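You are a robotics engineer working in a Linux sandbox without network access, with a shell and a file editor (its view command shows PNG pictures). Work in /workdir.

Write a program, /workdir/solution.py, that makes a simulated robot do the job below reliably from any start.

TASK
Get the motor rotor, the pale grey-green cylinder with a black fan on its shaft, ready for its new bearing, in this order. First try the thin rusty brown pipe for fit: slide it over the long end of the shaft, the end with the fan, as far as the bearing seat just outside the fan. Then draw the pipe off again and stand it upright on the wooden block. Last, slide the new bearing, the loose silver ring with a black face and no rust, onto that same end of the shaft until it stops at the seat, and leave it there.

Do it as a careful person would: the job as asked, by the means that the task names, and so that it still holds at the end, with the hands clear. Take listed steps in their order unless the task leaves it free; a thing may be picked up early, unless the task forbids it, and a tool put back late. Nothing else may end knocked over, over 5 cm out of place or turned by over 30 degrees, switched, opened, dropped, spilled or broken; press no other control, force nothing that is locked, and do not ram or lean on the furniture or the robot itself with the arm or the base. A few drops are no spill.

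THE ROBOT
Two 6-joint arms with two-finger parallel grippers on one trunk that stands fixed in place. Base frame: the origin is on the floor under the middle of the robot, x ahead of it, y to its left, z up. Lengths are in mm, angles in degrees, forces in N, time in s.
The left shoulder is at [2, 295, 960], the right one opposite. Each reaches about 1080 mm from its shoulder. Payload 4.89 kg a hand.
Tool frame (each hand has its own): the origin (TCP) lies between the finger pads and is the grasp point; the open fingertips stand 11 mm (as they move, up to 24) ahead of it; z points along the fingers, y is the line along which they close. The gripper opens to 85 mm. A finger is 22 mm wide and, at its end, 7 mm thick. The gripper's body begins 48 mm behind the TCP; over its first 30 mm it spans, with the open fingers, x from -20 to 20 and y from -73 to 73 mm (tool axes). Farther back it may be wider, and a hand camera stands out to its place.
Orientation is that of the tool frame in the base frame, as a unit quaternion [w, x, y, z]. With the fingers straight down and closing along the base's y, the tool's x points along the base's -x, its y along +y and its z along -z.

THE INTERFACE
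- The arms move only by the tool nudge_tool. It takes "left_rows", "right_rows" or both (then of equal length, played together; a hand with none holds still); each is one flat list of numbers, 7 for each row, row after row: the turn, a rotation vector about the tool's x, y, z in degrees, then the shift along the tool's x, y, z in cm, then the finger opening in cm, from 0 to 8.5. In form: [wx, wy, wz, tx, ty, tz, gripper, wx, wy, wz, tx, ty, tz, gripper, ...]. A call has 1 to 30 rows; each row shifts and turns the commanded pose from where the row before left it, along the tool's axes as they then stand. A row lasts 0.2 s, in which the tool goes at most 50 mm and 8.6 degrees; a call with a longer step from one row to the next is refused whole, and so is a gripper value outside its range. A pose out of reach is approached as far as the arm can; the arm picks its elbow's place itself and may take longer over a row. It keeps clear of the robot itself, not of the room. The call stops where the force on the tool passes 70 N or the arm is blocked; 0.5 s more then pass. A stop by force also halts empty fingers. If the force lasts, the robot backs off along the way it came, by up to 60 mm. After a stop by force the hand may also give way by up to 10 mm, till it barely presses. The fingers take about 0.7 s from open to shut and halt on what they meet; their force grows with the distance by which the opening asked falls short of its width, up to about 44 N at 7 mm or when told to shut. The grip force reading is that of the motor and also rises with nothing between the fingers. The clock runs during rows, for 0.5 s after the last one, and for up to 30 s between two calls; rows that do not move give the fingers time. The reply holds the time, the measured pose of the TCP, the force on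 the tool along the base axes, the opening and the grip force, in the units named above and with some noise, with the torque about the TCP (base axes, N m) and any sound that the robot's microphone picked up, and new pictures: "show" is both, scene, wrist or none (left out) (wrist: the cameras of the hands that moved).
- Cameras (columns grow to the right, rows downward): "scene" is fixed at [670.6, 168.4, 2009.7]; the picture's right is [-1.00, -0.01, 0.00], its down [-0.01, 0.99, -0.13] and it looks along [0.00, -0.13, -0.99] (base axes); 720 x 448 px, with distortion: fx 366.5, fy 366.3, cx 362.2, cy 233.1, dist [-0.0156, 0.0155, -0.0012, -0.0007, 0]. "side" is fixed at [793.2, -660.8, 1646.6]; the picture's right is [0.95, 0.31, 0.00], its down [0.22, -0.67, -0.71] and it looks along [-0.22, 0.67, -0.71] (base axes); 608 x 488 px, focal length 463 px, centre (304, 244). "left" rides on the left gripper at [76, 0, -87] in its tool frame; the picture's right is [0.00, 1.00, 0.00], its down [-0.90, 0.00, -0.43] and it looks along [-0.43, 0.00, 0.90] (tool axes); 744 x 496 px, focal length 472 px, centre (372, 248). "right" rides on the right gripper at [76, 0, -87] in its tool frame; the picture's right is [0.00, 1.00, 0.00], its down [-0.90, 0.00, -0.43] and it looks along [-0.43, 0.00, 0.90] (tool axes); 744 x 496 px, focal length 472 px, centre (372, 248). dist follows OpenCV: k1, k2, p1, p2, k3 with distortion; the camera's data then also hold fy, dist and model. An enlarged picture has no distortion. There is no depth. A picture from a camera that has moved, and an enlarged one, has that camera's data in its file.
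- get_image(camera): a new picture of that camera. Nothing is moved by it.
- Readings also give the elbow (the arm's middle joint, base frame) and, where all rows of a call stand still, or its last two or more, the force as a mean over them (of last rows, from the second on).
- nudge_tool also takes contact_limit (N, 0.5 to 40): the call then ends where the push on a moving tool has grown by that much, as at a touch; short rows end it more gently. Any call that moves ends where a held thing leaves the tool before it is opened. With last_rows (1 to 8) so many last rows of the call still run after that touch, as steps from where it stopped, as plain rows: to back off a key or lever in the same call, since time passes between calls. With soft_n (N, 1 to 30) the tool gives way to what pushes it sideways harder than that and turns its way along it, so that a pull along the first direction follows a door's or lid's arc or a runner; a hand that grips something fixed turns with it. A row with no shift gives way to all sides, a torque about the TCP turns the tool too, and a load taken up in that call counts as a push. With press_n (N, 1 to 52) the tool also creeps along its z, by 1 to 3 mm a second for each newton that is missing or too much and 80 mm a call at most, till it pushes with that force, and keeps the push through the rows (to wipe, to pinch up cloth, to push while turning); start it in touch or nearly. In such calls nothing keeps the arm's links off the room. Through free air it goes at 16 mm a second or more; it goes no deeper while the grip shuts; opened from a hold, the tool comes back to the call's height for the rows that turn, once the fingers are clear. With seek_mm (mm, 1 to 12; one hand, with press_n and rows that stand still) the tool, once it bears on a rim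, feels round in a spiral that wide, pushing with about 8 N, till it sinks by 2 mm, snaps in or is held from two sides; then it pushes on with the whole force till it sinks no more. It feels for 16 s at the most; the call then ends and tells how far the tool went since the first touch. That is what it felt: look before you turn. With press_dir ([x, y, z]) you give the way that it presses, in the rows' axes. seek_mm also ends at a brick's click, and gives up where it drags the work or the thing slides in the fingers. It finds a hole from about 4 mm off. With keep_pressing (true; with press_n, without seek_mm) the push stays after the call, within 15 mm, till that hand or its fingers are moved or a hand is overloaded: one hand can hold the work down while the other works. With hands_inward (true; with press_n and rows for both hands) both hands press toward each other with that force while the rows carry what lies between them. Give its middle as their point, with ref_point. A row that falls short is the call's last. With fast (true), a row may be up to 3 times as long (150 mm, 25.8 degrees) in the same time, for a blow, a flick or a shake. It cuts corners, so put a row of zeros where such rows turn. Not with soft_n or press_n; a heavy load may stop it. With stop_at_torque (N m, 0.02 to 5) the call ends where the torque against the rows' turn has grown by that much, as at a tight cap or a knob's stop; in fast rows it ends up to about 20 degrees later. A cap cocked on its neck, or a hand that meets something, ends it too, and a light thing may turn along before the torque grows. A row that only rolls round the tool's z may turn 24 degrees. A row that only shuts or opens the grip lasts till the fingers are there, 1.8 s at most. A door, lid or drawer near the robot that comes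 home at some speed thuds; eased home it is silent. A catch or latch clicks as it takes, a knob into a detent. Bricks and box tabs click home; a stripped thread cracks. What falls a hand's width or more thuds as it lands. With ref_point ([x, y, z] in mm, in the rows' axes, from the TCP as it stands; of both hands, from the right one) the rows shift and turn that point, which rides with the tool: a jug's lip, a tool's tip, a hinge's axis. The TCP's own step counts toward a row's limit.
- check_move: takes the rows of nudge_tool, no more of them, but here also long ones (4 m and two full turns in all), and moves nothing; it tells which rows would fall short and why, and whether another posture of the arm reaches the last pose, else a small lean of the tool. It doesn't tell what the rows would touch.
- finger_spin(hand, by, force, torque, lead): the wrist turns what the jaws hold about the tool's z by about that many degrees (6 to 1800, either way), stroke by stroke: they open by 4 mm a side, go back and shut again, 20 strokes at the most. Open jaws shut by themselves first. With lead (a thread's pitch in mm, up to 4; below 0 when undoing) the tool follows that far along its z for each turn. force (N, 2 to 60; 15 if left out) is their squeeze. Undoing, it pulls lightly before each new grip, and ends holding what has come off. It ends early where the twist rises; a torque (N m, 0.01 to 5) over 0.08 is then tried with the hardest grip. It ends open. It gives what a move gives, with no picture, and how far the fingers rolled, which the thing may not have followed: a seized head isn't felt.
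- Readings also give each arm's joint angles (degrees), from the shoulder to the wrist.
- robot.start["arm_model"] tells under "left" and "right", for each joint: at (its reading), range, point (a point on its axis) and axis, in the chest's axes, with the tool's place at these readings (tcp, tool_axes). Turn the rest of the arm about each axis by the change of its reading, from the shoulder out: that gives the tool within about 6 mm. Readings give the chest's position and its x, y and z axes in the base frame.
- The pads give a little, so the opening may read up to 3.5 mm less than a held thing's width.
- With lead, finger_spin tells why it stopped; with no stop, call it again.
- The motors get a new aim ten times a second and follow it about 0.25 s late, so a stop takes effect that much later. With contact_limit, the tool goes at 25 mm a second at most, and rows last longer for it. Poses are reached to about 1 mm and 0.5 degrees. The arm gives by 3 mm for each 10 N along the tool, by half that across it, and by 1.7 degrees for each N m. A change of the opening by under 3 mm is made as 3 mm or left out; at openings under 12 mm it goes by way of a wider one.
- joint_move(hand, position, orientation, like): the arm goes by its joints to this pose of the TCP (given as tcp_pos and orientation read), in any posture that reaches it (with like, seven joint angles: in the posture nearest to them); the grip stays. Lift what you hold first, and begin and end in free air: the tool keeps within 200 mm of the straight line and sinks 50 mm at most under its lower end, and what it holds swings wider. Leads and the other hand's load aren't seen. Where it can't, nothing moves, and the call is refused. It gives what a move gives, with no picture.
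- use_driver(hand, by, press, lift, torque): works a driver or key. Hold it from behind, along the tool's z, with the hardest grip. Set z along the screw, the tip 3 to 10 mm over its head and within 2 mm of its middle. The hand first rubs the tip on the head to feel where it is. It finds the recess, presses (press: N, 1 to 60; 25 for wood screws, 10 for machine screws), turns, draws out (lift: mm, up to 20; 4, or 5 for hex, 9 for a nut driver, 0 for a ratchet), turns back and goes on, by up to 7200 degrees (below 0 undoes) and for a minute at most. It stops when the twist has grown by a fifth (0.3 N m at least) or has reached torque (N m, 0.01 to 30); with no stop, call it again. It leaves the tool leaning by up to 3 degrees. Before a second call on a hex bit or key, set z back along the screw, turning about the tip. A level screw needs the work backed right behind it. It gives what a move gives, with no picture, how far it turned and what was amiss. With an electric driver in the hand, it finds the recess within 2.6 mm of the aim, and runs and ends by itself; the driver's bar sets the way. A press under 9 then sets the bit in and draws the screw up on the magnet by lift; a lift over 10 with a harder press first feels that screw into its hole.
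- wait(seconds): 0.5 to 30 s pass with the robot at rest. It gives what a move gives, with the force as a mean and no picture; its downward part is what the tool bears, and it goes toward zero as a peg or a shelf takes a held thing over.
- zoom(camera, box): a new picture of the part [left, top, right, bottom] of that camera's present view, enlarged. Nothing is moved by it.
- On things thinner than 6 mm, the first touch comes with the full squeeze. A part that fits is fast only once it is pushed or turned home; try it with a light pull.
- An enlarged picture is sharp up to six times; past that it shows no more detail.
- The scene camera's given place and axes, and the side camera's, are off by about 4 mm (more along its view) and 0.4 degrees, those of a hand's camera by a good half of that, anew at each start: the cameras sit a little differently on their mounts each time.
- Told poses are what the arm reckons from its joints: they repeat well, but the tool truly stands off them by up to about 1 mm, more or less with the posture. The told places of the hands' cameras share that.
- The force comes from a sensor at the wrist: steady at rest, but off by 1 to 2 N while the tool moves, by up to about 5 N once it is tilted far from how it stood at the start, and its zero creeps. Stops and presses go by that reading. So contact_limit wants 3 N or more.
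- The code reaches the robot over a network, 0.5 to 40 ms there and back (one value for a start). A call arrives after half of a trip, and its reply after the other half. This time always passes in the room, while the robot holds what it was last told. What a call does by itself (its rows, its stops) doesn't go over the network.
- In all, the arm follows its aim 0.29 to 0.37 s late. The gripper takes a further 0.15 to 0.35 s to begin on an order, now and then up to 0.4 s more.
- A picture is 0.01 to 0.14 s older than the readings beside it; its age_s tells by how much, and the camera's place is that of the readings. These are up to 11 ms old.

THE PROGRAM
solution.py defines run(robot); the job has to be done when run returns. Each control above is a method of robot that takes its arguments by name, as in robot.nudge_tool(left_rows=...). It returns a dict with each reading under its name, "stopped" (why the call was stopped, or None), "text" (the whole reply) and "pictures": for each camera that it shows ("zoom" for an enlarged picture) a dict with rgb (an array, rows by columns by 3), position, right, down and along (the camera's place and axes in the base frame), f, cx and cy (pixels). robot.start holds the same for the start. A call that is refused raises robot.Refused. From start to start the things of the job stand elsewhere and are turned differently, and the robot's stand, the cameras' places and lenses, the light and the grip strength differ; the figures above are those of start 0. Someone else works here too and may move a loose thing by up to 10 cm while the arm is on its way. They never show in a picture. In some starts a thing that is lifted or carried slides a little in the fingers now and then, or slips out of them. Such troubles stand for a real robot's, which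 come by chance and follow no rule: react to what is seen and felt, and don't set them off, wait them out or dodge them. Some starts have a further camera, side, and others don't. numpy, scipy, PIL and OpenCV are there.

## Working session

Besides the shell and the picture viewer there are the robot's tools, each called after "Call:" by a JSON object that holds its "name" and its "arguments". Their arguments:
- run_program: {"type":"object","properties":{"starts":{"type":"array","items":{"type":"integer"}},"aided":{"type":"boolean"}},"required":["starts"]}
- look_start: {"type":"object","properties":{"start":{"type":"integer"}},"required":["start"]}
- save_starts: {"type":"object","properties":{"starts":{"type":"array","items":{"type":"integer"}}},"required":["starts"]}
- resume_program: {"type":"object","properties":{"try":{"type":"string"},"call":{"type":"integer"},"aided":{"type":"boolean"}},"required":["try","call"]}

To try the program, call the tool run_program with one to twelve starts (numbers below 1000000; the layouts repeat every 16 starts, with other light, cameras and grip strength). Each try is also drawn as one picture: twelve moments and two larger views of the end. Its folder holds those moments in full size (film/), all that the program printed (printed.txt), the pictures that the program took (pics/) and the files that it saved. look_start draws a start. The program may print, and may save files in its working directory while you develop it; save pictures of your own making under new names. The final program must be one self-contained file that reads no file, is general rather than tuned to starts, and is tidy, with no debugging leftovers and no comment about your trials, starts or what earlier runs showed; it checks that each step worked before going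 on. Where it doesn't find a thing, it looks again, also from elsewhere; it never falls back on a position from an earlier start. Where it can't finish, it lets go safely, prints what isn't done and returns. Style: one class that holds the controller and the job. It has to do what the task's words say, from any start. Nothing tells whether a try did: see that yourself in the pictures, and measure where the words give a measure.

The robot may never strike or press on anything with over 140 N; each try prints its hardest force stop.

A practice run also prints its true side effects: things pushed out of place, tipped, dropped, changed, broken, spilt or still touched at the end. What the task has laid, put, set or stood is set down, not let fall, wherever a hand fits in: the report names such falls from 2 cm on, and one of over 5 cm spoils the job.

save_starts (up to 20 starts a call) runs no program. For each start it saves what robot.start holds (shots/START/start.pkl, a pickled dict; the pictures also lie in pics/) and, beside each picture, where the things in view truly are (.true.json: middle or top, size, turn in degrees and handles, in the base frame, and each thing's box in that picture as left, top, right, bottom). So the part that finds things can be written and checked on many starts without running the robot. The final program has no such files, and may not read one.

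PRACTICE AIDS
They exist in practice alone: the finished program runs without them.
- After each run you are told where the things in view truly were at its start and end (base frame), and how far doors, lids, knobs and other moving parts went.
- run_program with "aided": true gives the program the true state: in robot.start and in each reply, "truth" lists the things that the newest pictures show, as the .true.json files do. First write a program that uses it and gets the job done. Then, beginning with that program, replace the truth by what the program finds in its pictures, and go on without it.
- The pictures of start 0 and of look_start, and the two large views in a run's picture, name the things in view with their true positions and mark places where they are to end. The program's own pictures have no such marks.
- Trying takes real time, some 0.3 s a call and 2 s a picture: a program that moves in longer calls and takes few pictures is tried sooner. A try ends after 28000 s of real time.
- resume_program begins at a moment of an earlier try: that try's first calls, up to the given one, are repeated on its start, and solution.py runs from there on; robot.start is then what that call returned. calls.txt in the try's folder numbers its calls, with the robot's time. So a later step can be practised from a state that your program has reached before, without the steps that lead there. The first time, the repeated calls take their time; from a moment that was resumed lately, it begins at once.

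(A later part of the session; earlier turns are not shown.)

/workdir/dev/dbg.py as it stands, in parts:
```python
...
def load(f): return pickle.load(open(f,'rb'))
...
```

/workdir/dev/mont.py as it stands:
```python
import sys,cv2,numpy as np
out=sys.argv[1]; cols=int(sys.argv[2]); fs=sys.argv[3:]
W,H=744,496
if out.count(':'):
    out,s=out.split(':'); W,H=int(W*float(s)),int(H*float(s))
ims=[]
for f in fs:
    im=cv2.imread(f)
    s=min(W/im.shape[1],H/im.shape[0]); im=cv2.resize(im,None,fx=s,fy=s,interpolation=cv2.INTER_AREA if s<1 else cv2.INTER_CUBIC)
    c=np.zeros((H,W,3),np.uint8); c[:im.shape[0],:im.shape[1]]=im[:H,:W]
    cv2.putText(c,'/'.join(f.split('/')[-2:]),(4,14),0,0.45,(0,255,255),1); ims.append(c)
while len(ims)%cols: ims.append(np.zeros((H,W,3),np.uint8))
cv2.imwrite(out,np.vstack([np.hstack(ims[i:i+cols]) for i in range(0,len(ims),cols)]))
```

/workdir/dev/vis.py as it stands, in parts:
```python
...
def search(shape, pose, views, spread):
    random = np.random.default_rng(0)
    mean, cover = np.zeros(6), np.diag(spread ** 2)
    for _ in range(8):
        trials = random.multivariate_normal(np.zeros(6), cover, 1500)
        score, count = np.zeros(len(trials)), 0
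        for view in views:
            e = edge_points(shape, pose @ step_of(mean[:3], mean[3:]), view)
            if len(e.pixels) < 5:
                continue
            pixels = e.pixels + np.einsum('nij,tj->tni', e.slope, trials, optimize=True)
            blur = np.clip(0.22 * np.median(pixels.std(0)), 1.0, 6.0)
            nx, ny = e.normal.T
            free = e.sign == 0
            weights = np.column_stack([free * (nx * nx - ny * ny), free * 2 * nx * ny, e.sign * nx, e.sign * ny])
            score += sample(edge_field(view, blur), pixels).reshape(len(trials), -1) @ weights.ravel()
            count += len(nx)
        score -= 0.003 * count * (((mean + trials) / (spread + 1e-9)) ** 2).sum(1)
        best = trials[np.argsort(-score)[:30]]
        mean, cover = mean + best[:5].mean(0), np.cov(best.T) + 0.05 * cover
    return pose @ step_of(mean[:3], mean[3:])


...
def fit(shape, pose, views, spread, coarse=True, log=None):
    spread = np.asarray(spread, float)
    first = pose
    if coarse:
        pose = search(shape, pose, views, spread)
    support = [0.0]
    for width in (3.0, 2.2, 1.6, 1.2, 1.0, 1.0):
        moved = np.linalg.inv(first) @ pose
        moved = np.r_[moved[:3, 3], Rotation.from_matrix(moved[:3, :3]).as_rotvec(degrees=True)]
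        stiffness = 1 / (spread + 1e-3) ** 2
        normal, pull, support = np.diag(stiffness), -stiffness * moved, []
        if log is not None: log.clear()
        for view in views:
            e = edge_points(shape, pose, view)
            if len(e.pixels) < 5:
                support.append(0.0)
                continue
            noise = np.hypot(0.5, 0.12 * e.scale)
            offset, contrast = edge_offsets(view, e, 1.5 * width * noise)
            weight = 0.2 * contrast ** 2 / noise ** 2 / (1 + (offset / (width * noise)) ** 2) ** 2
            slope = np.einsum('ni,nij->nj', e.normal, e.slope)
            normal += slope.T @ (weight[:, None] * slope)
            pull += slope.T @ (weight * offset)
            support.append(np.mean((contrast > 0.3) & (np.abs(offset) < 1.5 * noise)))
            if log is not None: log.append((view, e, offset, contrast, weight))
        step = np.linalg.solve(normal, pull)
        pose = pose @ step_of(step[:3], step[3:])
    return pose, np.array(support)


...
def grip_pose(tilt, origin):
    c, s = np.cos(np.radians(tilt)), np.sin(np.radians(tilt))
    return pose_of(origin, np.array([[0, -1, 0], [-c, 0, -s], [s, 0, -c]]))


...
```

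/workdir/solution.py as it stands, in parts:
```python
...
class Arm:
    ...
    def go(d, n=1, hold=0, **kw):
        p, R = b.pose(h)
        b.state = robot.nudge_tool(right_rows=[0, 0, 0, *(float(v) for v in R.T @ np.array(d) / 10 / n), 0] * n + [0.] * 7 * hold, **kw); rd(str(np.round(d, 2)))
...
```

View /tmp/m.png

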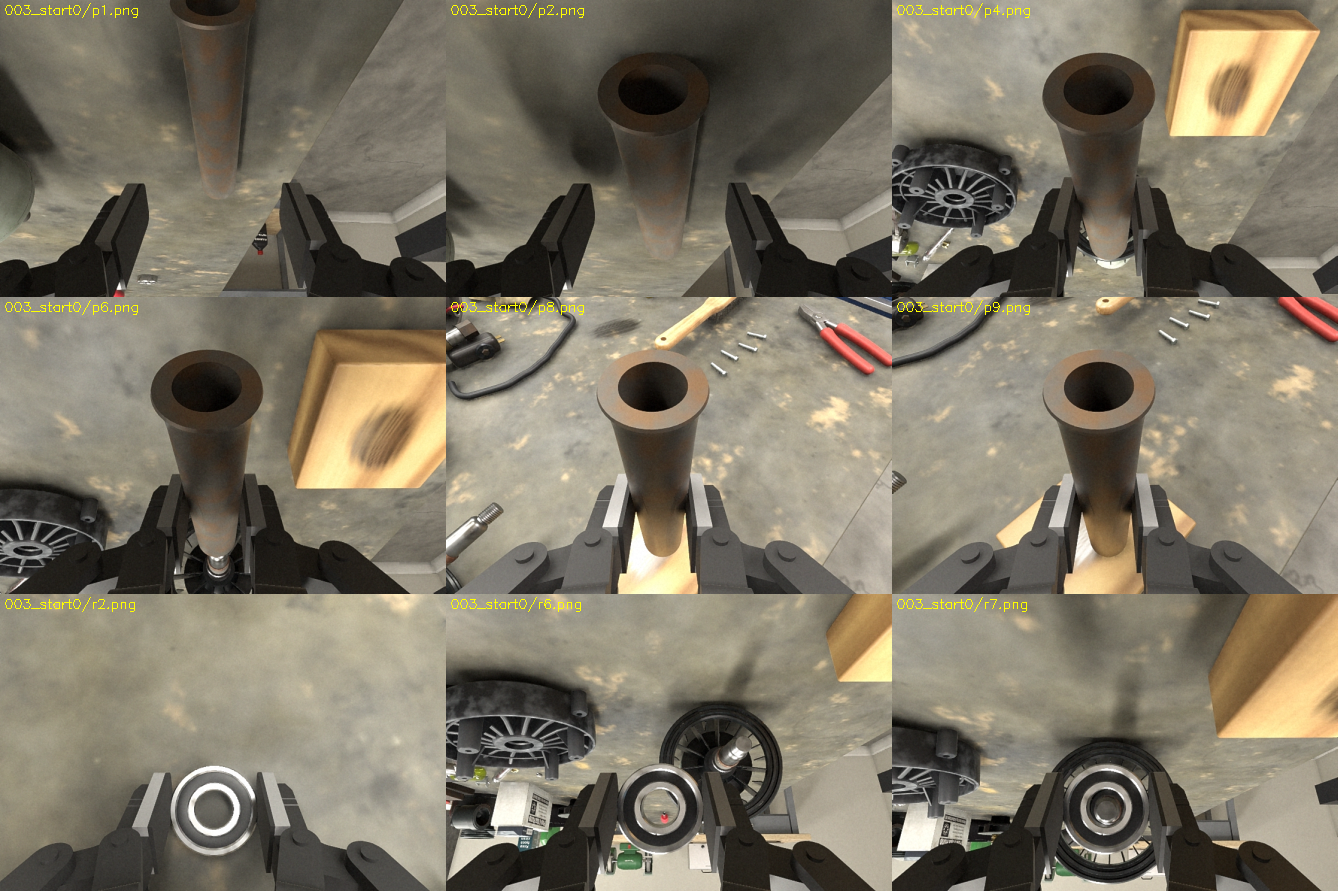

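View /workdir/runs/003_start0/film.png

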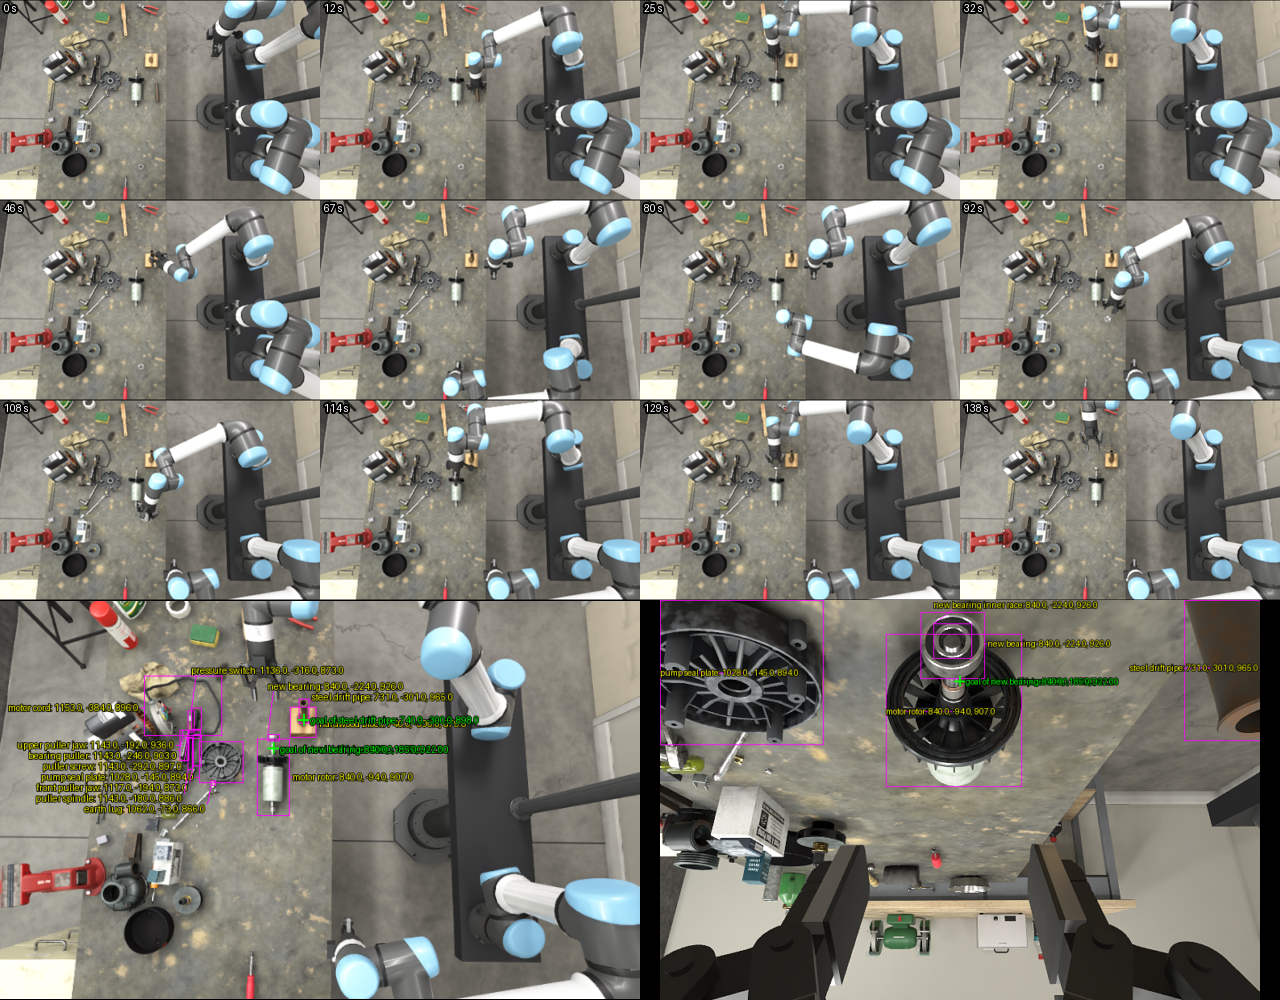

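```bash
cd /workdir; sed -n '118,150p' runs/004_start0/solution.py; python3 -c "
import pickle,numpy as np
s=pickle.load(open('shots/0/start.pkl','rb'))
print(s.keys()); 
for k,v in s['arm_model']['right'].items(): print(k,v)
for i in range(0,56,4):
    s=pickle.load(open(f'shots/{i}/start.pkl','rb')); print(i,s['left_tcp_pos'],s['right_tcp_pos'],s['right_orientation'],s['chest position'],np.round(s['pictures']['scene']['position']),s['pictures']['scene']['rgb'].shape, s['pictures']['right']['f'])
"; cat runs/005_start0/printed.txt | cut -c1-200 | grep -v '^left\|^chest' | head -50
```

```text
def run(robot):
    b = Base(robot); h = 'right'; b.grip[h] = 0
    def rd(tag=''):
        s = b.state; print(tag, s['clock'], s[h + '_tcp_pos'], s[h + '_orientation'], s[h + '_force'], s[h + '_torque'], (s['stopped'] or '')[:30])
    def go(d, n=1, hold=0, **kw):
        p, R = b.pose(h)
        b.state = robot.nudge_tool(right_rows=[0, 0, 0, *(float(v) for v in R.T @ np.array(d) / 10 / n), 0] * n + [0.] * 7 * hold, **kw); rd(str(np.round(d, 2)))
    rd()
    for i in range(2): b.state = robot.wait(seconds=1); rd('wait')
    for i in range(3): go([0, 0, 0])
    for d in [0.2] * 5 + [-0.2] * 5: go([0, 0, d])
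    for d in [0.5] * 3 + [-0.5] * 3: go([d, 0, 0])
    for d in [20, -20, 20, -20, 40, -40]:
        go([0, 0, d], 2); b.state = robot.wait(seconds=1); rd('wait')
    for d in [20, -20, 20, -20]: go([0, 0, d], 10, 3)
    for d in [-20, 20, -20, 20]: go([0, d, 0], 10, contact_limit=5)
dict_keys(['stopped', 'text', 'clock', 'left_tcp_pos', 'left_orientation', 'left_force', 'left_torque', 'left_width', 'left_grip_force', 'left_joint angles', 'left_elbow', 'right_tcp_pos', 'right_orientation', 'right_force', 'right_torque', 'right_width', 'right_grip_force', 'right_joint angles', 'right_elbow', 'chest position', 'chest axes', 'pictures', 'arm_model'])
at [9.93, -11.12, 0.0, 81.66, 70.52, 90.07, 9.91]
range [[-170.0, 170.0], [-95.0, 112.0], [0.0, 0.0], [2.0, 164.0], [-66.0, 273.0], [-170.0, 170.0], [-175.0, 175.0]]
point [[60.0, -420.0, 0.0], [36.2, -284.1, 0.0], [36.2, -284.1, 0.0], [-21.9, -427.2, 417.0], [342.1, -363.5, 547.6], [320.2, -238.4, 547.6], [418.7, -221.3, 447.6]]
axis [[0.0, 0.0, 1.0], [-0.1725, 0.985, 0.0], [0.0, 0.0, 0.0], [-0.1725, 0.985, 0.0], [0.1725, -0.985, 0.0], [-0.985, -0.1725, 0.0003], [-0.0001, -0.0012, -1.0]]
slides [False, False, False, False, False, False, False]
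tcp [418.7, -221.4, 305.5]
tool_axes [[-1.0, -0.0003, 0.0001], [-0.0003, 1.0, -0.0012], [-0.0001, -0.0012, -1.0]]
0 [365.9, 130.8, 1286.2] [418.8, -221.6, 1265.6] [0.0, 0.0, 1.0, -0.001] [-0.1, 0.0, 960.0] [ 671.  168. 2010.] (448, 720, 3) 472.5
4 [381.9, 71.7, 1289.8] [486.9, -277.6, 1243.6] [-0.001, 0.002, 1.0, -0.001] [0.0, 0.1, 960.0] [ 796.  -31. 1930.] (448, 720, 3) 472.5
8 [361.4, 140.7, 1289.1] [492.9, -267.1, 1237.5] [0.0, 0.0, 1.0, 0.0] [-0.0, 0.0, 959.8] [ 796.  248. 2028.] (448, 720, 3) 472.5
12 [461.4, 109.8, 1190.6] [474.2, -298.9, 1183.9] [0.0, 0.0, 1.0, 0.0] [0.2, 0.1, 960.1] [ 602.   44. 1982.] (448, 720, 3) 472.5
16 [528.9, 187.1, 1196.5] [409.1, -239.4, 1276.7] [0.0, 0.0, 1.0, 0.0] [-0.0, 0.1, 960.0] [ 784.  358. 1950.] (448, 720, 3) 472.5
20 [378.3, 86.4, 1232.9] [493.9, -265.6, 1223.3] [0.0, 0.0, 1.0, 0.0] [0.2, -0.1, 959.9] [ 593.  100. 1934.] (448, 720, 3) 472.5
24 [369.1, 119.9, 1266.0] [481.0, -288.3, 1257.6] [-0.001, 0.0, 1.0, 0.0] [0.1, -0.0, 960.1] [ 880.  278. 2003.] (448, 720, 3) 472.5
28 [458.0, 122.5, 1213.1] [460.4, -319.4, 1256.1] [0.0, 0.0, 1.0, 0.0] [0.1, -0.0, 959.8] [ 894. -109. 1948.] (448, 720, 3) 472.5
32 [432.6, 195.0, 1235.3] [435.9, -187.2, 1237.7] [0.001, 0.0, 1.0, 0.0] [0.2, 0.1, 960.0] [ 752.  226. 1987.] (448, 720, 3) 472.5
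36 [376.6, 91.4, 1234.9] [462.8, -316.6, 1269.9] [0.0, 0.0, 1.0, 0.0] [0.1, -0.1, 960.1] [ 784.  -83. 1933.] (448, 720, 3) 472.5
40 [377.1, 92.1, 1280.1] [504.2, -244.8, 1237.9] [0.0, 0.0, 1.0, 0.0] [0.1, -0.1, 959.8] [ 843.   81. 2036.] (448, 720, 3) 472.5
44 [380.9, 75.4, 1248.2] [424.3, -212.2, 1271.3] [0.001, 0.001, 1.0, 0.001] [0.1, 0.1, 959.8] [ 928.  -56. 1944.] (448, 720, 3) 472.5
48 [358.1, 148.3, 1278.5] [358.4, -148.6, 1283.7] [0.0, 0.0, 1.0, 0.003] [0.0, 0.0, 959.9] [ 609.  -12. 2016.] (448, 720, 3) 472.5
52 [374.5, 99.6, 1248.5] [454.2, -328.9, 1278.6] [-0.001, 0.001, 1.0, 0.0] [-0.0, -0.1, 959.9] [ 552.  -84. 1947.] (448, 720, 3) 472.5
 124.5 x 0.06 v -0.61 s 71.19 [0.5, 0.2, -1.3] 39.6 
[-0.    0.26  1.58] 125.3 x 0.36 v 0.49 s 71.27 [0.4, 0.3, -1.0] 39.6 
[ 0.   14.8  -2.45] 126.6 x 0.36 v 0.14 s 55.60 [0.5, 0.0, -1.1] 39.6 
[ 0.   34.53 -5.72] 129.7 x 0.36 v 0.60 s 21.01 [0.2, -0.3, -1.1] 39.6 
   TRUE {'name': 'front bearing seat', 'top': [840.0, -185.0, 922.0], 'yaw': -90.0}
   TRUE {'name': 'new bearing', 'centre': [840.0, -211.0, 926.0], 'yaw': 171.0, 'tilt': 79, 'foot_top_z': [898.0, 955.0]}
   TRUE {'name': 'new bearing inner race', 'centre': [840.0, -211.0, 926.0]}
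[0.6 0.  0. ] 131.2 x 0.36 v 0.50 s 20.99 [0.4, -0.3, -1.0] 39.6 
[0.6 0.  0. ] 132.7 x 1.26 v 0.45 s 20.68 [-0.6, -0.5, -1.0] 39.6 
[0.6 0.  0. ] 134.1 x 1.26 v 0.45 s 20.68 [-0.6, -0.4, -0.9] 39.6 
[0.6 0.  0. ] 135.5 x 1.76 v 0.76 s 20.63 [-2.3, -0.4, -0.4] 39.6 
   TRUE {'name': 'front bearing seat', 'top': [840.0, -185.0, 922.0], 'yaw': -92.0}
[-2.4  0.   0. ] 137.0 x 0.16 v 0.55 s 20.70 [0.5, 0.3, -1.6] 39.6 
[-0.6  0.   0. ] 138.4 x -0.84 v 0.15 s 20.63 [0.5, 0.1, -1.1] 39.6 
[-0.6  0.   0. ] 139.9 x -0.84 v 0.15 s 20.63 [0.6, 0.1, -1.1] 39.6 
[-0.6  0.   0. ] 141.3 x -1.14 v 0.35 s 20.67 [3.3, 0.5, -0.4] 39.6 
[-0.6  0.   0. ] 142.8 x -1.74 v 0.74 s 20.73 [3.2, 0.5, -0.5] 39.6 
   TRUE {'name': 'front bearing seat', 'top': [839.0, -185.0, 922.0], 'yaw': -87.0}
[2.4 0.  0. ] 144.2 x -0.14 v 0.15 s 20.63 [0.4, -0.1, -1.4] 39.6 
[-0.    0.1   0.59] 145.7 x -0.04 v 1.22 s 20.91 [0.7, -0.2, -1.2] 39.6 
[-0.    0.1   0.59] 147.1 x 0.06 v 1.22 s 20.91 [0.6, -0.4, -1.0] 39.6 
[-0.    0.1   0.59] 148.6 x 0.06 v 1.62 s 20.98 [0.5, -0.7, -2.8] 39.6 
[-0.    0.1   0.59] 150.0 x 0.06 v 1.62 s 20.98 [0.6, -1.0, -4.4] 39.6 
   TRUE {'name': 'front bearing seat', 'top': [840.0, -185.0, 922.0], 'yaw': -90.0}
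[ 0.   -0.39 -2.37] 151.4 x 0.26 v 0.53 s 20.80 [0.8, -0.4, -1.0] 39.6 
[ 0.   -0.1  -0.59] 152.9 x 0.26 v 0.53 s 20.80 [0.7, -0.4, -0.8] 39.6 
[ 0.   -0.1  -0.59] 154.3 x -0.14 v 0.07 s 20.52 [0.9, 1.1, 1.2] 39.6 
[ 0.   -0.1  -0.59] 155.8 x -0.04 v -0.01 s 21.01 [0.7, 2.1, 2.8] 39.6 
[ 0.   -0.1  -0.59] 157.2 x -0.04 v -0.01 s 21.01 [0.5, 1.3, 2.8] 39.6 
   TRUE {'name': 'front bearing seat', 'top': [840.0, -185.0, 922.0], 'yaw': -90.0}
[-0.    0.39  2.37] 158.7 x 0.06 v 0.48 s 21.09 [0.2, 0.5, -0.6] 39.6 
[ 0.   34.53 -5.72] 161.6 x 0.26 v 1.18 s 0.33 [0.3, -0.7, -1.2] 39.6 stopped in row 12 (right hand): the force on the tool changed by as much as was asked; the
   TRUE {'name': 'front bearing seat', 'top': [840.0, -185.0, 923.0], 'yaw': -91.0}
   TRUE {'name': 'new bearing', 'centre': [840.0, -191.0, 924.0], 'yaw': 171.0, 'tilt': 79, 'foot_top_z': [895.0, 953.0]}
   TRUE {'name': 'new bearing inner race', 'centre': [840.0, -191.0, 924.0]}
[ 0.    0.99 -0.16] 163.2 x 0.36 v 1.18 s 0.33 [0.4, -2.7, 1.3] 39.6 
[ 0.    0.99 -0.16] 164.6 x 0.56 v 1.20 s 0.23 [0.3, -4.9, 0.9] 39.6 
[ 0.    0.99 -0.16] 166.0 x 0.16 v 1.20 s 0.23 [0.5, -7.1, 0.8] 39.6 
[ 0.    0.99 -0.16] 167.5 x 0.56 v 1.30 s 0.25 [0.4, -9.1, 0.7] 39.6 
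[ 0.    0.99 -0.16] 168.9 x 0.56 v 1.30 s 0.25 [0.3, -9.1, 0.7] 39.6 
[ 0.    0.99 -0.16] 170.3 x 0.36 v 1.35 s -0.05 [0.3, -12.5, 2.3] 39.6 
[ 0.    0.99 -0.16] 171.8 x 0.76 v 1.44 s -0.64 [-0.1, -12.7, 2.4] 39.6 
[ 0.    0.99 -0.16] 173.2 x 0.46 v 1.74 s -3.03 [0.2, -8.7, 3.1] 39.6 
[ 0.    0.99 -0.16] 174.7 x 0.86 v 1.85 s -3.11 [0.2, -10.7, 2.6] 39.6 
[ 0.    0.99 -0.16] 176.1 x 0.76 v 1.87 s -3.21 [0.0, -12.6, 2.6] 39.6 
   TRUE {'name': 'front bearing seat', 'top': [841.0, -181.0, 923.0], 'yaw': -94.0}
   TRUE {'name': 'new bearing', 'centre': [841.0, -187.0, 924.0], 'yaw': 171.0, 'tilt': 79, 'foot_top_z': [895.0, 953.0]}
   TRUE {'name': 'new bearing inner race', 'centre': [841.0, -187.0, 924.0]}
   TRUE {'name': 'motor rotor', 'centre': [840.0, -91.0, 908.0], 'yaw': -94.0, 'tilt': 80, 'foot_top_z': [830.0, 986.0]}
[-0.   -1.97  0.33] 177.6 x 0.46 v 1.77 s -3.22 [0.2, -8.5, 2.9] 39.6 
```

```bash
cd /workdir; python3 dev/mont.py /tmp/m.png:0.9 2 runs/002_start0/a_top_zoom.png runs/002_start0/b_obl_zoom.png runs/002_start0/c_bearing_zoom.png runs/003_start0/r7z.png
```

```text
(no output)
```

View /tmp/m.png

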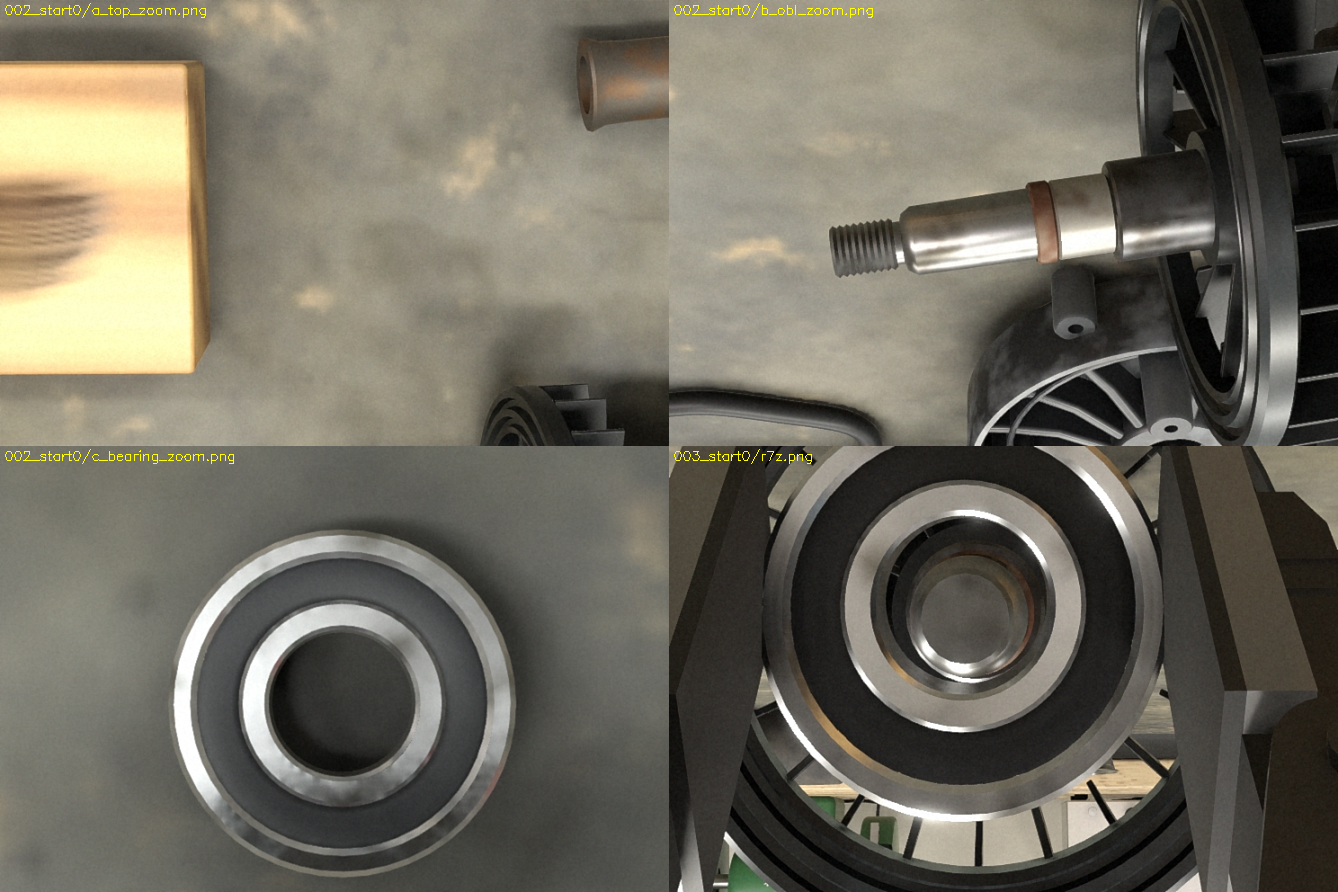

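```bash
cd /workdir; python3 -c "
import pickle,numpy as np
P=[];Q=[]
for i in range(0,56):
    s=pickle.load(open(f'shots/{i}/start.pkl','rb')); P.append(s['pictures']['scene']['position']);Q.append(s['right_tcp_pos']+s['left_tcp_pos'])
P=np.array(P);print(P.min(0),P.max(0),np.sort(P[:,0])[:10].round(), P[7]);Q=np.array(Q);print(Q.min(0),Q.max(0))
print({k:v for k,v in s['pictures']['right'].items() if k!='rgb'})
print({k:v for k,v in s['pictures']['scene'].items() if k!='rgb'})
print(s['arm_model']['left'])
p=pickle.load(open('runs/003_start0/r7z.pkl','rb')); print({k:v for k,v in p.items() if k not in('rgb','state')})
"; python3 dev/mont.py /tmp/m.png:0.6 3 shots/7/pics/000_scene.png shots/52/pics/000_scene.png shots/13/pics/000_scene.png shots/3/pics/000_side.png shots/10/pics/000_side.png shots/21/pics/000_side.png
```

```text
[ 354.7 -338.9 1869.3] [ 978.4  445.6 2264. ] [355. 394. 458. 552. 562. 593. 602. 609. 617. 625.] [ 354.7 -177.8 1869.3]
[ 349.1 -355.3 1183.9  347.1   71.7 1181.2] [ 550.6 -111.2 1289.   558.6  285.3 1289.8]
{'position': array([ 394.7, -302.6, 1319.3]), 'right': array([ 3.2e-03,  1.0e+00, -1.0e-04]), 'down': array([ 0.9023, -0.0028,  0.4312]), 'along': array([ 0.4312, -0.0015, -0.9023]), 'f': 472.5, 'cx': 372.0, 'cy': 248.0, 'age_s': 0.028}
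{'position': array([ 685.3, -127.1, 1914.5]), 'right': array([0.5889, 0.8082, 0.    ]), 'down': array([ 0.7956, -0.5797, -0.1761]), 'along': array([-0.1423,  0.1037, -0.9844]), 'f': 469.4, 'cx': 362.2, 'cy': 233.1, 'fy': 469.1, 'dist': array([-0.0156,  0.0155, -0.0012, -0.0007,  0.    ]), 'model': 'radial', 'age_s': 0.051}
{'at': [28.03, -7.11, 0.0, 83.26, 76.14, 90.0, 28.01], 'range': [[-170.0, 170.0], [-95.0, 112.0], [0.0, 0.0], [2.0, 164.0], [-66.0, 273.0], [-170.0, 170.0], [-175.0, 175.0]], 'point': [[60.0, 420.0, 0.0], [-4.9, 298.2, 0.0], [-4.9, 298.2, 0.0], [10.3, 438.5, 421.7], [346.2, 259.7, 515.6], [286.5, 147.6, 515.6], [374.8, 100.6, 415.5]], 'axis': [[0.0, 0.0, -1.0], [0.47, 0.8827, 0.0], [0.0, 0.0, 0.0], [0.47, 0.8827, 0.0], [-0.47, -0.8827, 0.0], [0.8827, -0.47, -0.0002], [0.0002, -0.0001, 1.0]], 'slides': [False, False, False, False, False, False, False], 'tcp': [374.7, 100.6, 273.5], 'tool_axes': [[-1.0, 0.0004, 0.0002], [0.0004, 1.0, 0.0001], [-0.0002, 0.0001, -1.0]]}
{'position': array([ 839.3, -380. ,  952. ]), 'right': array([-1.    ,  0.0015,  0.    ]), 'down': array([6.000e-04, 3.748e-01, 9.270e-01]), 'along': array([ 0.0014,  0.927 , -0.3748]), 'f': 1464.8, 'cx': 372.0, 'cy': -161.2, 'age_s': 0.029}
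```

View /tmp/m.png

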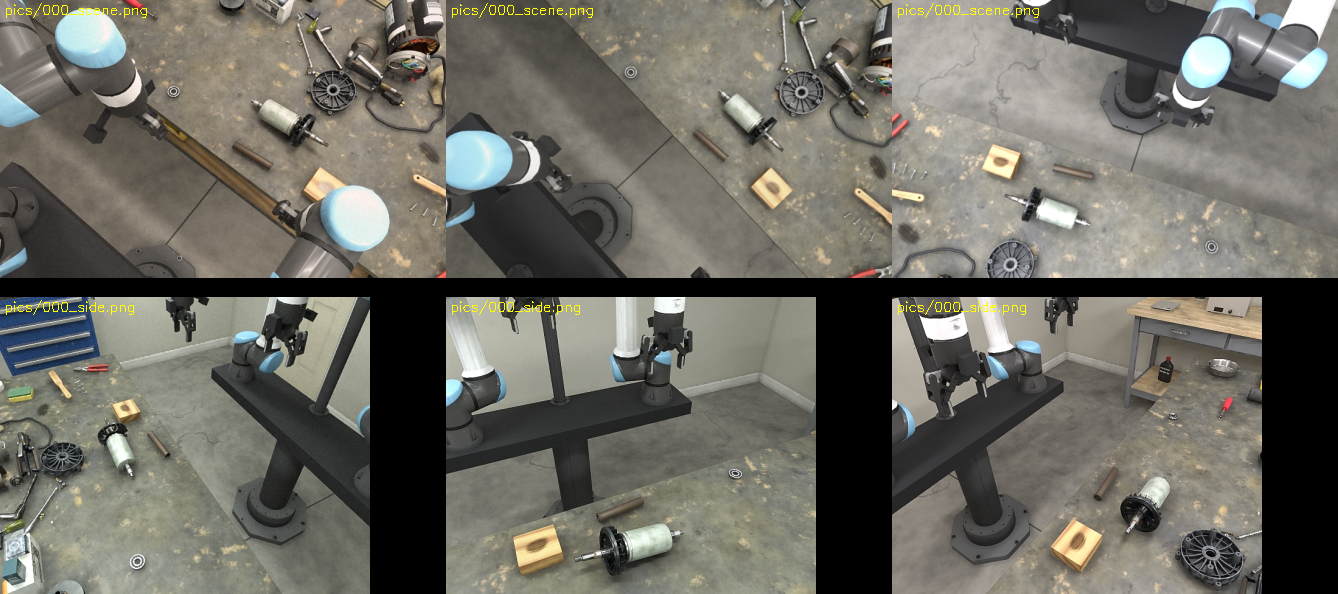

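```bash
mkdir -p /workdir/dev && cd /workdir && cat > dev/main.py <<'EOF'
"""Get a motor rotor ready for its new bearing.

The right hand tries the pipe on the shaft, stands it on the block and slides the bearing up to its seat.
The left hand passes the bearing across where it lies beyond the right hand's reach.
Things are spotted by their colours, placed by fitting their outlines to the hand cameras' pictures,
and brought home by touch. Lengths are in mm, angles in degrees, and poses are 4 x 4 matrices.
"""
from types import SimpleNamespace

import cv2
import numpy as np
from numpy.linalg import inv, norm
from scipy.spatial.distance import cdist
from scipy.spatial.transform import Rotation

UP = np.array([0.0, 0.0, 1.0])


# Poses

def unit(vector):
    return np.asarray(vector, float) / norm(vector)


def pose_of(origin, axes=np.eye(3)):
    pose = np.eye(4)
    pose[:3, :3], pose[:3, 3] = axes, origin
    return pose


def step_of(shift=(0, 0, 0), turn=(0, 0, 0)):
    return pose_of(shift, Rotation.from_rotvec(turn, degrees=True).as_matrix())


def frame_of(origin, z, y):
    z = unit(z)
    x = unit(np.cross(y, z))
    return pose_of(origin, np.column_stack([x, np.cross(z, x), z]))


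def carry(pose, points):
    return np.asarray(points, float) @ pose[:3, :3].T + pose[:3, 3]


def raised(pose, height):
    return pose_of(height * UP) @ pose


def backed(tool, distance):
    return tool @ pose_of([0, 0, -distance])


def rolled(pose):
    """The pose turned about its own z axis, all the way round."""
    return [pose @ step_of(turn=(0, 0, angle)) for angle in range(0, 360, 15)]


def difference(start, end):
    """The shift and the turn from one pose to another, in the axes of the first."""
    step = inv(start) @ end
    return step[:3, 3], Rotation.from_matrix(step[:3, :3]).as_rotvec(degrees=True)


def line(start, end, stride):
    shift, turn = difference(start, end)
    count = int(max(norm(shift) / stride, norm(turn) / 6.0)) + 1
    return [start @ step_of(shift * k / count, turn * k / count) for k in range(1, count + 1)]


def corners(xs, ys, zs):
    return np.array([[x, y, z] for x in xs for y in ys for z in zs], float)


# The things of the job, each in a frame of its own with z along its axis.
#   body: solid cylinders (from z, to z, radius), hollow within bore
#   sides, rims, lines: the edges that show, each with the way the brightness steps outward (0: either)
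#   rests: the poses it may lie in, from a frame on the bench whose x runs along the thing
#   looks: its colours from above, as patches (from x, to x, half width, colour) within a window
#   doubt: how far a first guess of its pose may be off, along and about its own axes
#   grip: its pose in the tool frame when held, its y pointing to the side the hand comes from

def grip_of(tilt, origin):
    c, s = np.cos(np.radians(tilt)), np.sin(np.radians(tilt))
    return frame_of(origin, (s, 0, -c), (-c, 0, -s))


ROTOR = SimpleNamespace(
    name='rotor', bore=0.0, lines=[],
    body=[(-233, -205, 6.0), (-205, -184, 11.0), (-184, -77, 34.0), (-77, -55, 16.0), (-55, -33, 55.0),
          (-33, -12, 10.9), (-12, 0, 8.5), (0, 4.5, 8.7), (4.5, 31, 7.4), (31, 47.3, 5.0)],
    sides=[(-178, -90, 34.0, -1), (-30, -13.5, 10.9, 0), (-11, -0.5, 8.5, 0), (1, 4, 8.7, 0),
           (5.5, 29.5, 7.4, 0), (35, 46, 5.2, 0)],
    rims=[(-184, 34.0, -1), (-34, 55.0, 0), (-12, 8.5, 0), (0, 8.5, 0), (4.5, 7.5, 0), (47.3, 4.8, 0)],
    rests=[frame_of((0, 0, 62), (0.9866, 0, 0.1633), UP)], doubt=(6, 2, 8, 0.6, 4, 0),
    looks=SimpleNamespace(height=50, cell=4.0, turns=range(0, 360, 8), window=(-215, 55, 68), patches=[
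        (-184, -72, 34, (0.75, -0.05, 0.0)), (-58, -28, 54, (-1.2, 0.0, -0.1)), (-15, 35, 8, (0.3, 0.0, 0.0))]))
PIPE = SimpleNamespace(
    name='pipe', bore=8.7, lines=[], body=[(0, 131, 12.0), (131, 135, 13.7)],
    sides=[(1, 126, 12.0, 0)], rims=[(0, 12.0, 0), (135, 13.7, 0), (135, 8.7, 1)],
    rests=[frame_of((-67.5 * way, 0, 12), (way, 0, 0.012), UP) for way in (1, -1)], doubt=(5, 1.5, 5, 0.6, 4, 0),
    looks=SimpleNamespace(height=12, cell=2.5, turns=range(0, 180, 5), window=(-85, 85, 28), patches=[
        (-67.5, 67.5, 12, (-0.3, 0.15, 0.1))]),
    width=24.0, grip=grip_of(60, (-56.9, 0, 52.5)), peek=(0, -12, 56))
BEARING = SimpleNamespace(
    name='bearing', bore=8.5, lines=[], body=[(0, 12, 19.9)],
    sides=[(1, 11, 20.0, 0)], rims=[(11.6, 19.9, 0), (12, 17.4, 1), (12, 12.1, -1), (12, 8.8, 1)],
    rests=[np.eye(4)], doubt=(3, 3, 1.5, 0.5, 0.5, 0),
    looks=SimpleNamespace(height=12, cell=1.25, turns=(0,), window=(0, 0, 26), patches=[
        (0, 0, 20, (0.5, 0.0, 0.0)), (0, 0, 16.6, (-0.5, 0.0, 0.0)),
        (0, 0, 11.6, (0.6, 0.0, 0.0)), (0, 0, 8.5, (-0.4, 0.0, 0.0))]),
    width=40.0, grip=grip_of(38, (-11.9, 0, 24.2)), peek=(0, 38, 56))
BLOCK = SimpleNamespace(
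    name='block', bore=0.0, sides=[], rims=[], body=[(-38, 0, 62.0)],
    lines=[edge for s in (-1, 1) for edge in (((-45, 45 * s, 0), (45, 45 * s, 0), (0, s, 0), -1),
                                              ((50 * s, -40, 0), (50 * s, 40, 0), (s, 0, 0), -1))],
    rests=[step_of((0, 0, 38), (0, 0, angle)) for angle in (0, 90)], doubt=(5, 5, 1.5, 0.2, 0.2, 5),
    looks=SimpleNamespace(height=38, cell=4.0, turns=range(0, 180, 8), window=(-68, 68, 63), patches=[
        (-50, 50, 45, (0.7, 0.2, 0.3))]))
THINGS = (ROTOR, PIPE, BEARING, BLOCK)

# Stations along the shaft, from the seat outward: the step up from the thread, the tip, and free air.
STEP, TIP, CLEAR = 33.0, 47.3, 60.0


def gap_to(thing, pose, points):
    """The distance of each point from the thing's body."""
    local = carry(inv(pose), points)
    z0, z1, radius = np.array(thing.body).T[..., None]
    across, along = np.hypot(local[:, 0], local[:, 1]) - radius, np.maximum(z0 - local[:, 2], local[:, 2] - z1)
    return np.hypot(np.maximum(across, 0), np.maximum(along, 0)).min(0)


def balls_of(thing):
    """Rows of centre and radius that fill the thing's body."""
    return np.array([[0, 0, z, radius] for z0, z1, radius in thing.body for z in np.arange(z0 + 2, z1, 15)])


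def extent_of(thing):
    return np.vstack([corners((-radius, radius), (-radius, radius), (z0, z1)) for z0, z1, radius in thing.body])


# The robot

CAMERA = frame_of((75.7, 0.0, -86.4), (-0.4305, 0, 0.9026), (-0.9026, 0, -0.4305))
DOWNWARD = frame_of((0, 0, 0), -UP, (0, 1, 0))
PARK = {'left': pose_of((420, 480, 1240)) @ DOWNWARD, 'right': pose_of((420, -480, 1240)) @ DOWNWARD}
REACH = (450, 1150, -650, 650)
WIDE_OPEN, HALF_OPEN = 85.0, 60.0
OPEN_FINGERS = SimpleNamespace(body=[], sides=[], rims=[], lines=[edge for s in (-1, 1) for edge in (
    ((-10.4, 42.45 * s, -12), (-10.4, 42.45 * s, 5), (-1, 0, 0), 1),
    ((-6, 42.45 * s, 11.2), (6, 42.45 * s, 11.2), (0, 0, 1), 1),
    ((10.5, 49.7 * s, -24), (10.5, 49.7 * s, 6), (0, s, 0), 0),
    ((10.5, 44.5 * s, -25.2), (10.5, 48.7 * s, -25.2), (0, 0, -1), 0),
    ((9.5, 44 * s, 10.5), (9.5, 48.7 * s, 10.5), (1, 0, 1), 1))])


def fingertip(width):
    """How far the fingertips stand ahead of the TCP at this opening."""
    return -32.0 + np.sqrt(57.0 ** 2 - (width / 2 - 5.0) ** 2)


def fingertips(width):
    return corners((-11, 11), (-width / 2 - 7, width / 2 + 7), (fingertip(width),))


def hand_balls(width):
    """Rows of centre and radius, in the tool frame, that cover the hand and its camera."""
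    balls = [(*corner, 0) for corner in fingertips(width)]
    for s in (-1, 1):
        balls += [(0, s * (width / 2 + 4), fingertip(width) - 14, 11), (0, s * (width / 2 + 12), -15, 15),
                  (0, s * (width / 2 + 14), -42, 19), (0, 35 * s, -65, 25), (-52, 15 * s, -88, 22)]
    balls += [(0, 0, -z, 45) for z in (90, 130, 170, 210)] + [(50, 0, -108, 20), (80, 0, -98, 25)]
    return np.array(balls, float)


def arm_of(start, hand):
    model, chest = start['arm_model'][hand], np.array(start['chest position'])
    moving = norm(model['axis'], axis=1) > 0.5
    limits = np.array(model['range'])[moving] + [8, -8]
    limits[2, 0], limits[4] = 20, (20, 160)  # away from the stretched elbow and the flat wrist
    return SimpleNamespace(
        moving=moving, at=np.array(model['at'])[moving], limits=limits,
        points=np.array(model['point'])[moving] + chest, axes=[unit(axis) for axis in np.array(model['axis'])[moving]],
        tool=frame_of(model['tcp'] + chest, model['tool_axes'][2], model['tool_axes'][1]))


def forward(arm, joints):
    """The tool's pose, and the place and axis of every joint, at these joint angles."""
    pose, points, axes = np.eye(4), [], []
    for point, axis, angle in zip(arm.points, arm.axes, np.radians(joints - arm.at)):
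        points.append(carry(pose, point))
        axes.append(pose[:3, :3] @ axis)
        turn = cv2.Rodrigues(axis * angle)[0]
        pose = pose @ pose_of(point - turn @ point, turn)
    return pose @ arm.tool, np.array(points), np.array(axes)


def inverse(arm, tool, joints):
    """Joint angles, sought from the given ones, that reach the pose with ease, or None."""
    for _ in range(60):
        pose, points, axes = forward(arm, joints)
        turn = Rotation.from_matrix(tool[:3, :3] @ pose[:3, :3].T).as_rotvec()
        error = np.r_[(tool - pose)[:3, 3] / 300, turn]
        if norm(error) < 1e-4:
            return joints if abs(joints[5]) < arm.limits[5, 1] else None
        slope = np.vstack([np.cross(axes, pose[:3, 3] - points).T / 300, axes.T])
        change = np.degrees(slope.T @ np.linalg.solve(slope @ slope.T + 1e-3 * np.eye(6), error))
        joints = joints + change * min(1.0, 20.0 / np.abs(change).max())
        joints = np.r_[np.clip(joints[:5], *arm.limits[:5].T), (joints[5] + 180) % 360 - 180]
    return None


# Pictures

def view_of(picture, mount=np.eye(4)):
    axes = Rotation.from_matrix(np.column_stack([picture[key] for key in ('right', 'down', 'along')])).as_matrix()
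    dist = picture.get('dist')
    return SimpleNamespace(
        pose=pose_of(picture['position'], axes) @ mount, rgb=np.asarray(picture['rgb'], np.float32),
        focal=np.array([picture['f'], picture.get('fy') or picture['f']]),
        centre=np.array([picture['cx'], picture['cy']]) - 0.5,
        dist=np.zeros(5) if dist is None else np.asarray(dist, float),
        hidden=np.zeros(picture['rgb'].shape[:2], np.uint8))


def project(view, points):
    local = carry(inv(view.pose), points)
    x, y = np.moveaxis(np.clip(local[..., :2] / np.maximum(local[..., 2:], 1.0), -2.5, 2.5), -1, 0)
    k1, k2, p1, p2, k3 = view.dist
    r2 = np.minimum(x * x + y * y, 2.0)
    gain = 1 + r2 * (k1 + r2 * (k2 + r2 * k3))
    bent = np.stack([x * gain + 2 * p1 * x * y + p2 * (r2 + 2 * x * x),
                     y * gain + 2 * p2 * x * y + p1 * (r2 + 2 * y * y)], -1)
    return bent * view.focal + view.centre


def sample(image, pixels):
    return cv2.remap(image, np.ascontiguousarray(pixels, np.float32), None, cv2.INTER_LINEAR)


def visible(view, pixels, margin=4):
    rows, columns = view.hidden.shape
    u, v = np.moveaxis(np.round(pixels).astype(int), -1, 0)
    inside = (u >= margin) & (u < columns - margin) & (v >= margin) & (v < rows - margin)
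    return inside & (view.hidden[np.clip(v, 0, rows - 1), np.clip(u, 0, columns - 1)] == 0)


def hide(view, points):
    """Mark the convex hull of the points as hiding what lies behind it."""
    hull = cv2.convexHull(project(view, points).astype(np.int32))
    cv2.fillConvexPoly(view.hidden, hull, 1)
    cv2.polylines(view.hidden, [hull], True, 1, 6)


def hide_fingers(view, tool, width):
    tip, half = fingertip(width), width / 2
    for s in (-1, 1):
        hide(view, carry(tool, corners((-11, 11), (s * half, s * (half + 8)), (tip - 45, tip))))
        hide(view, carry(tool, np.vstack([corners((-8, 8), (s * (half + 12),), (tip - 8,)),
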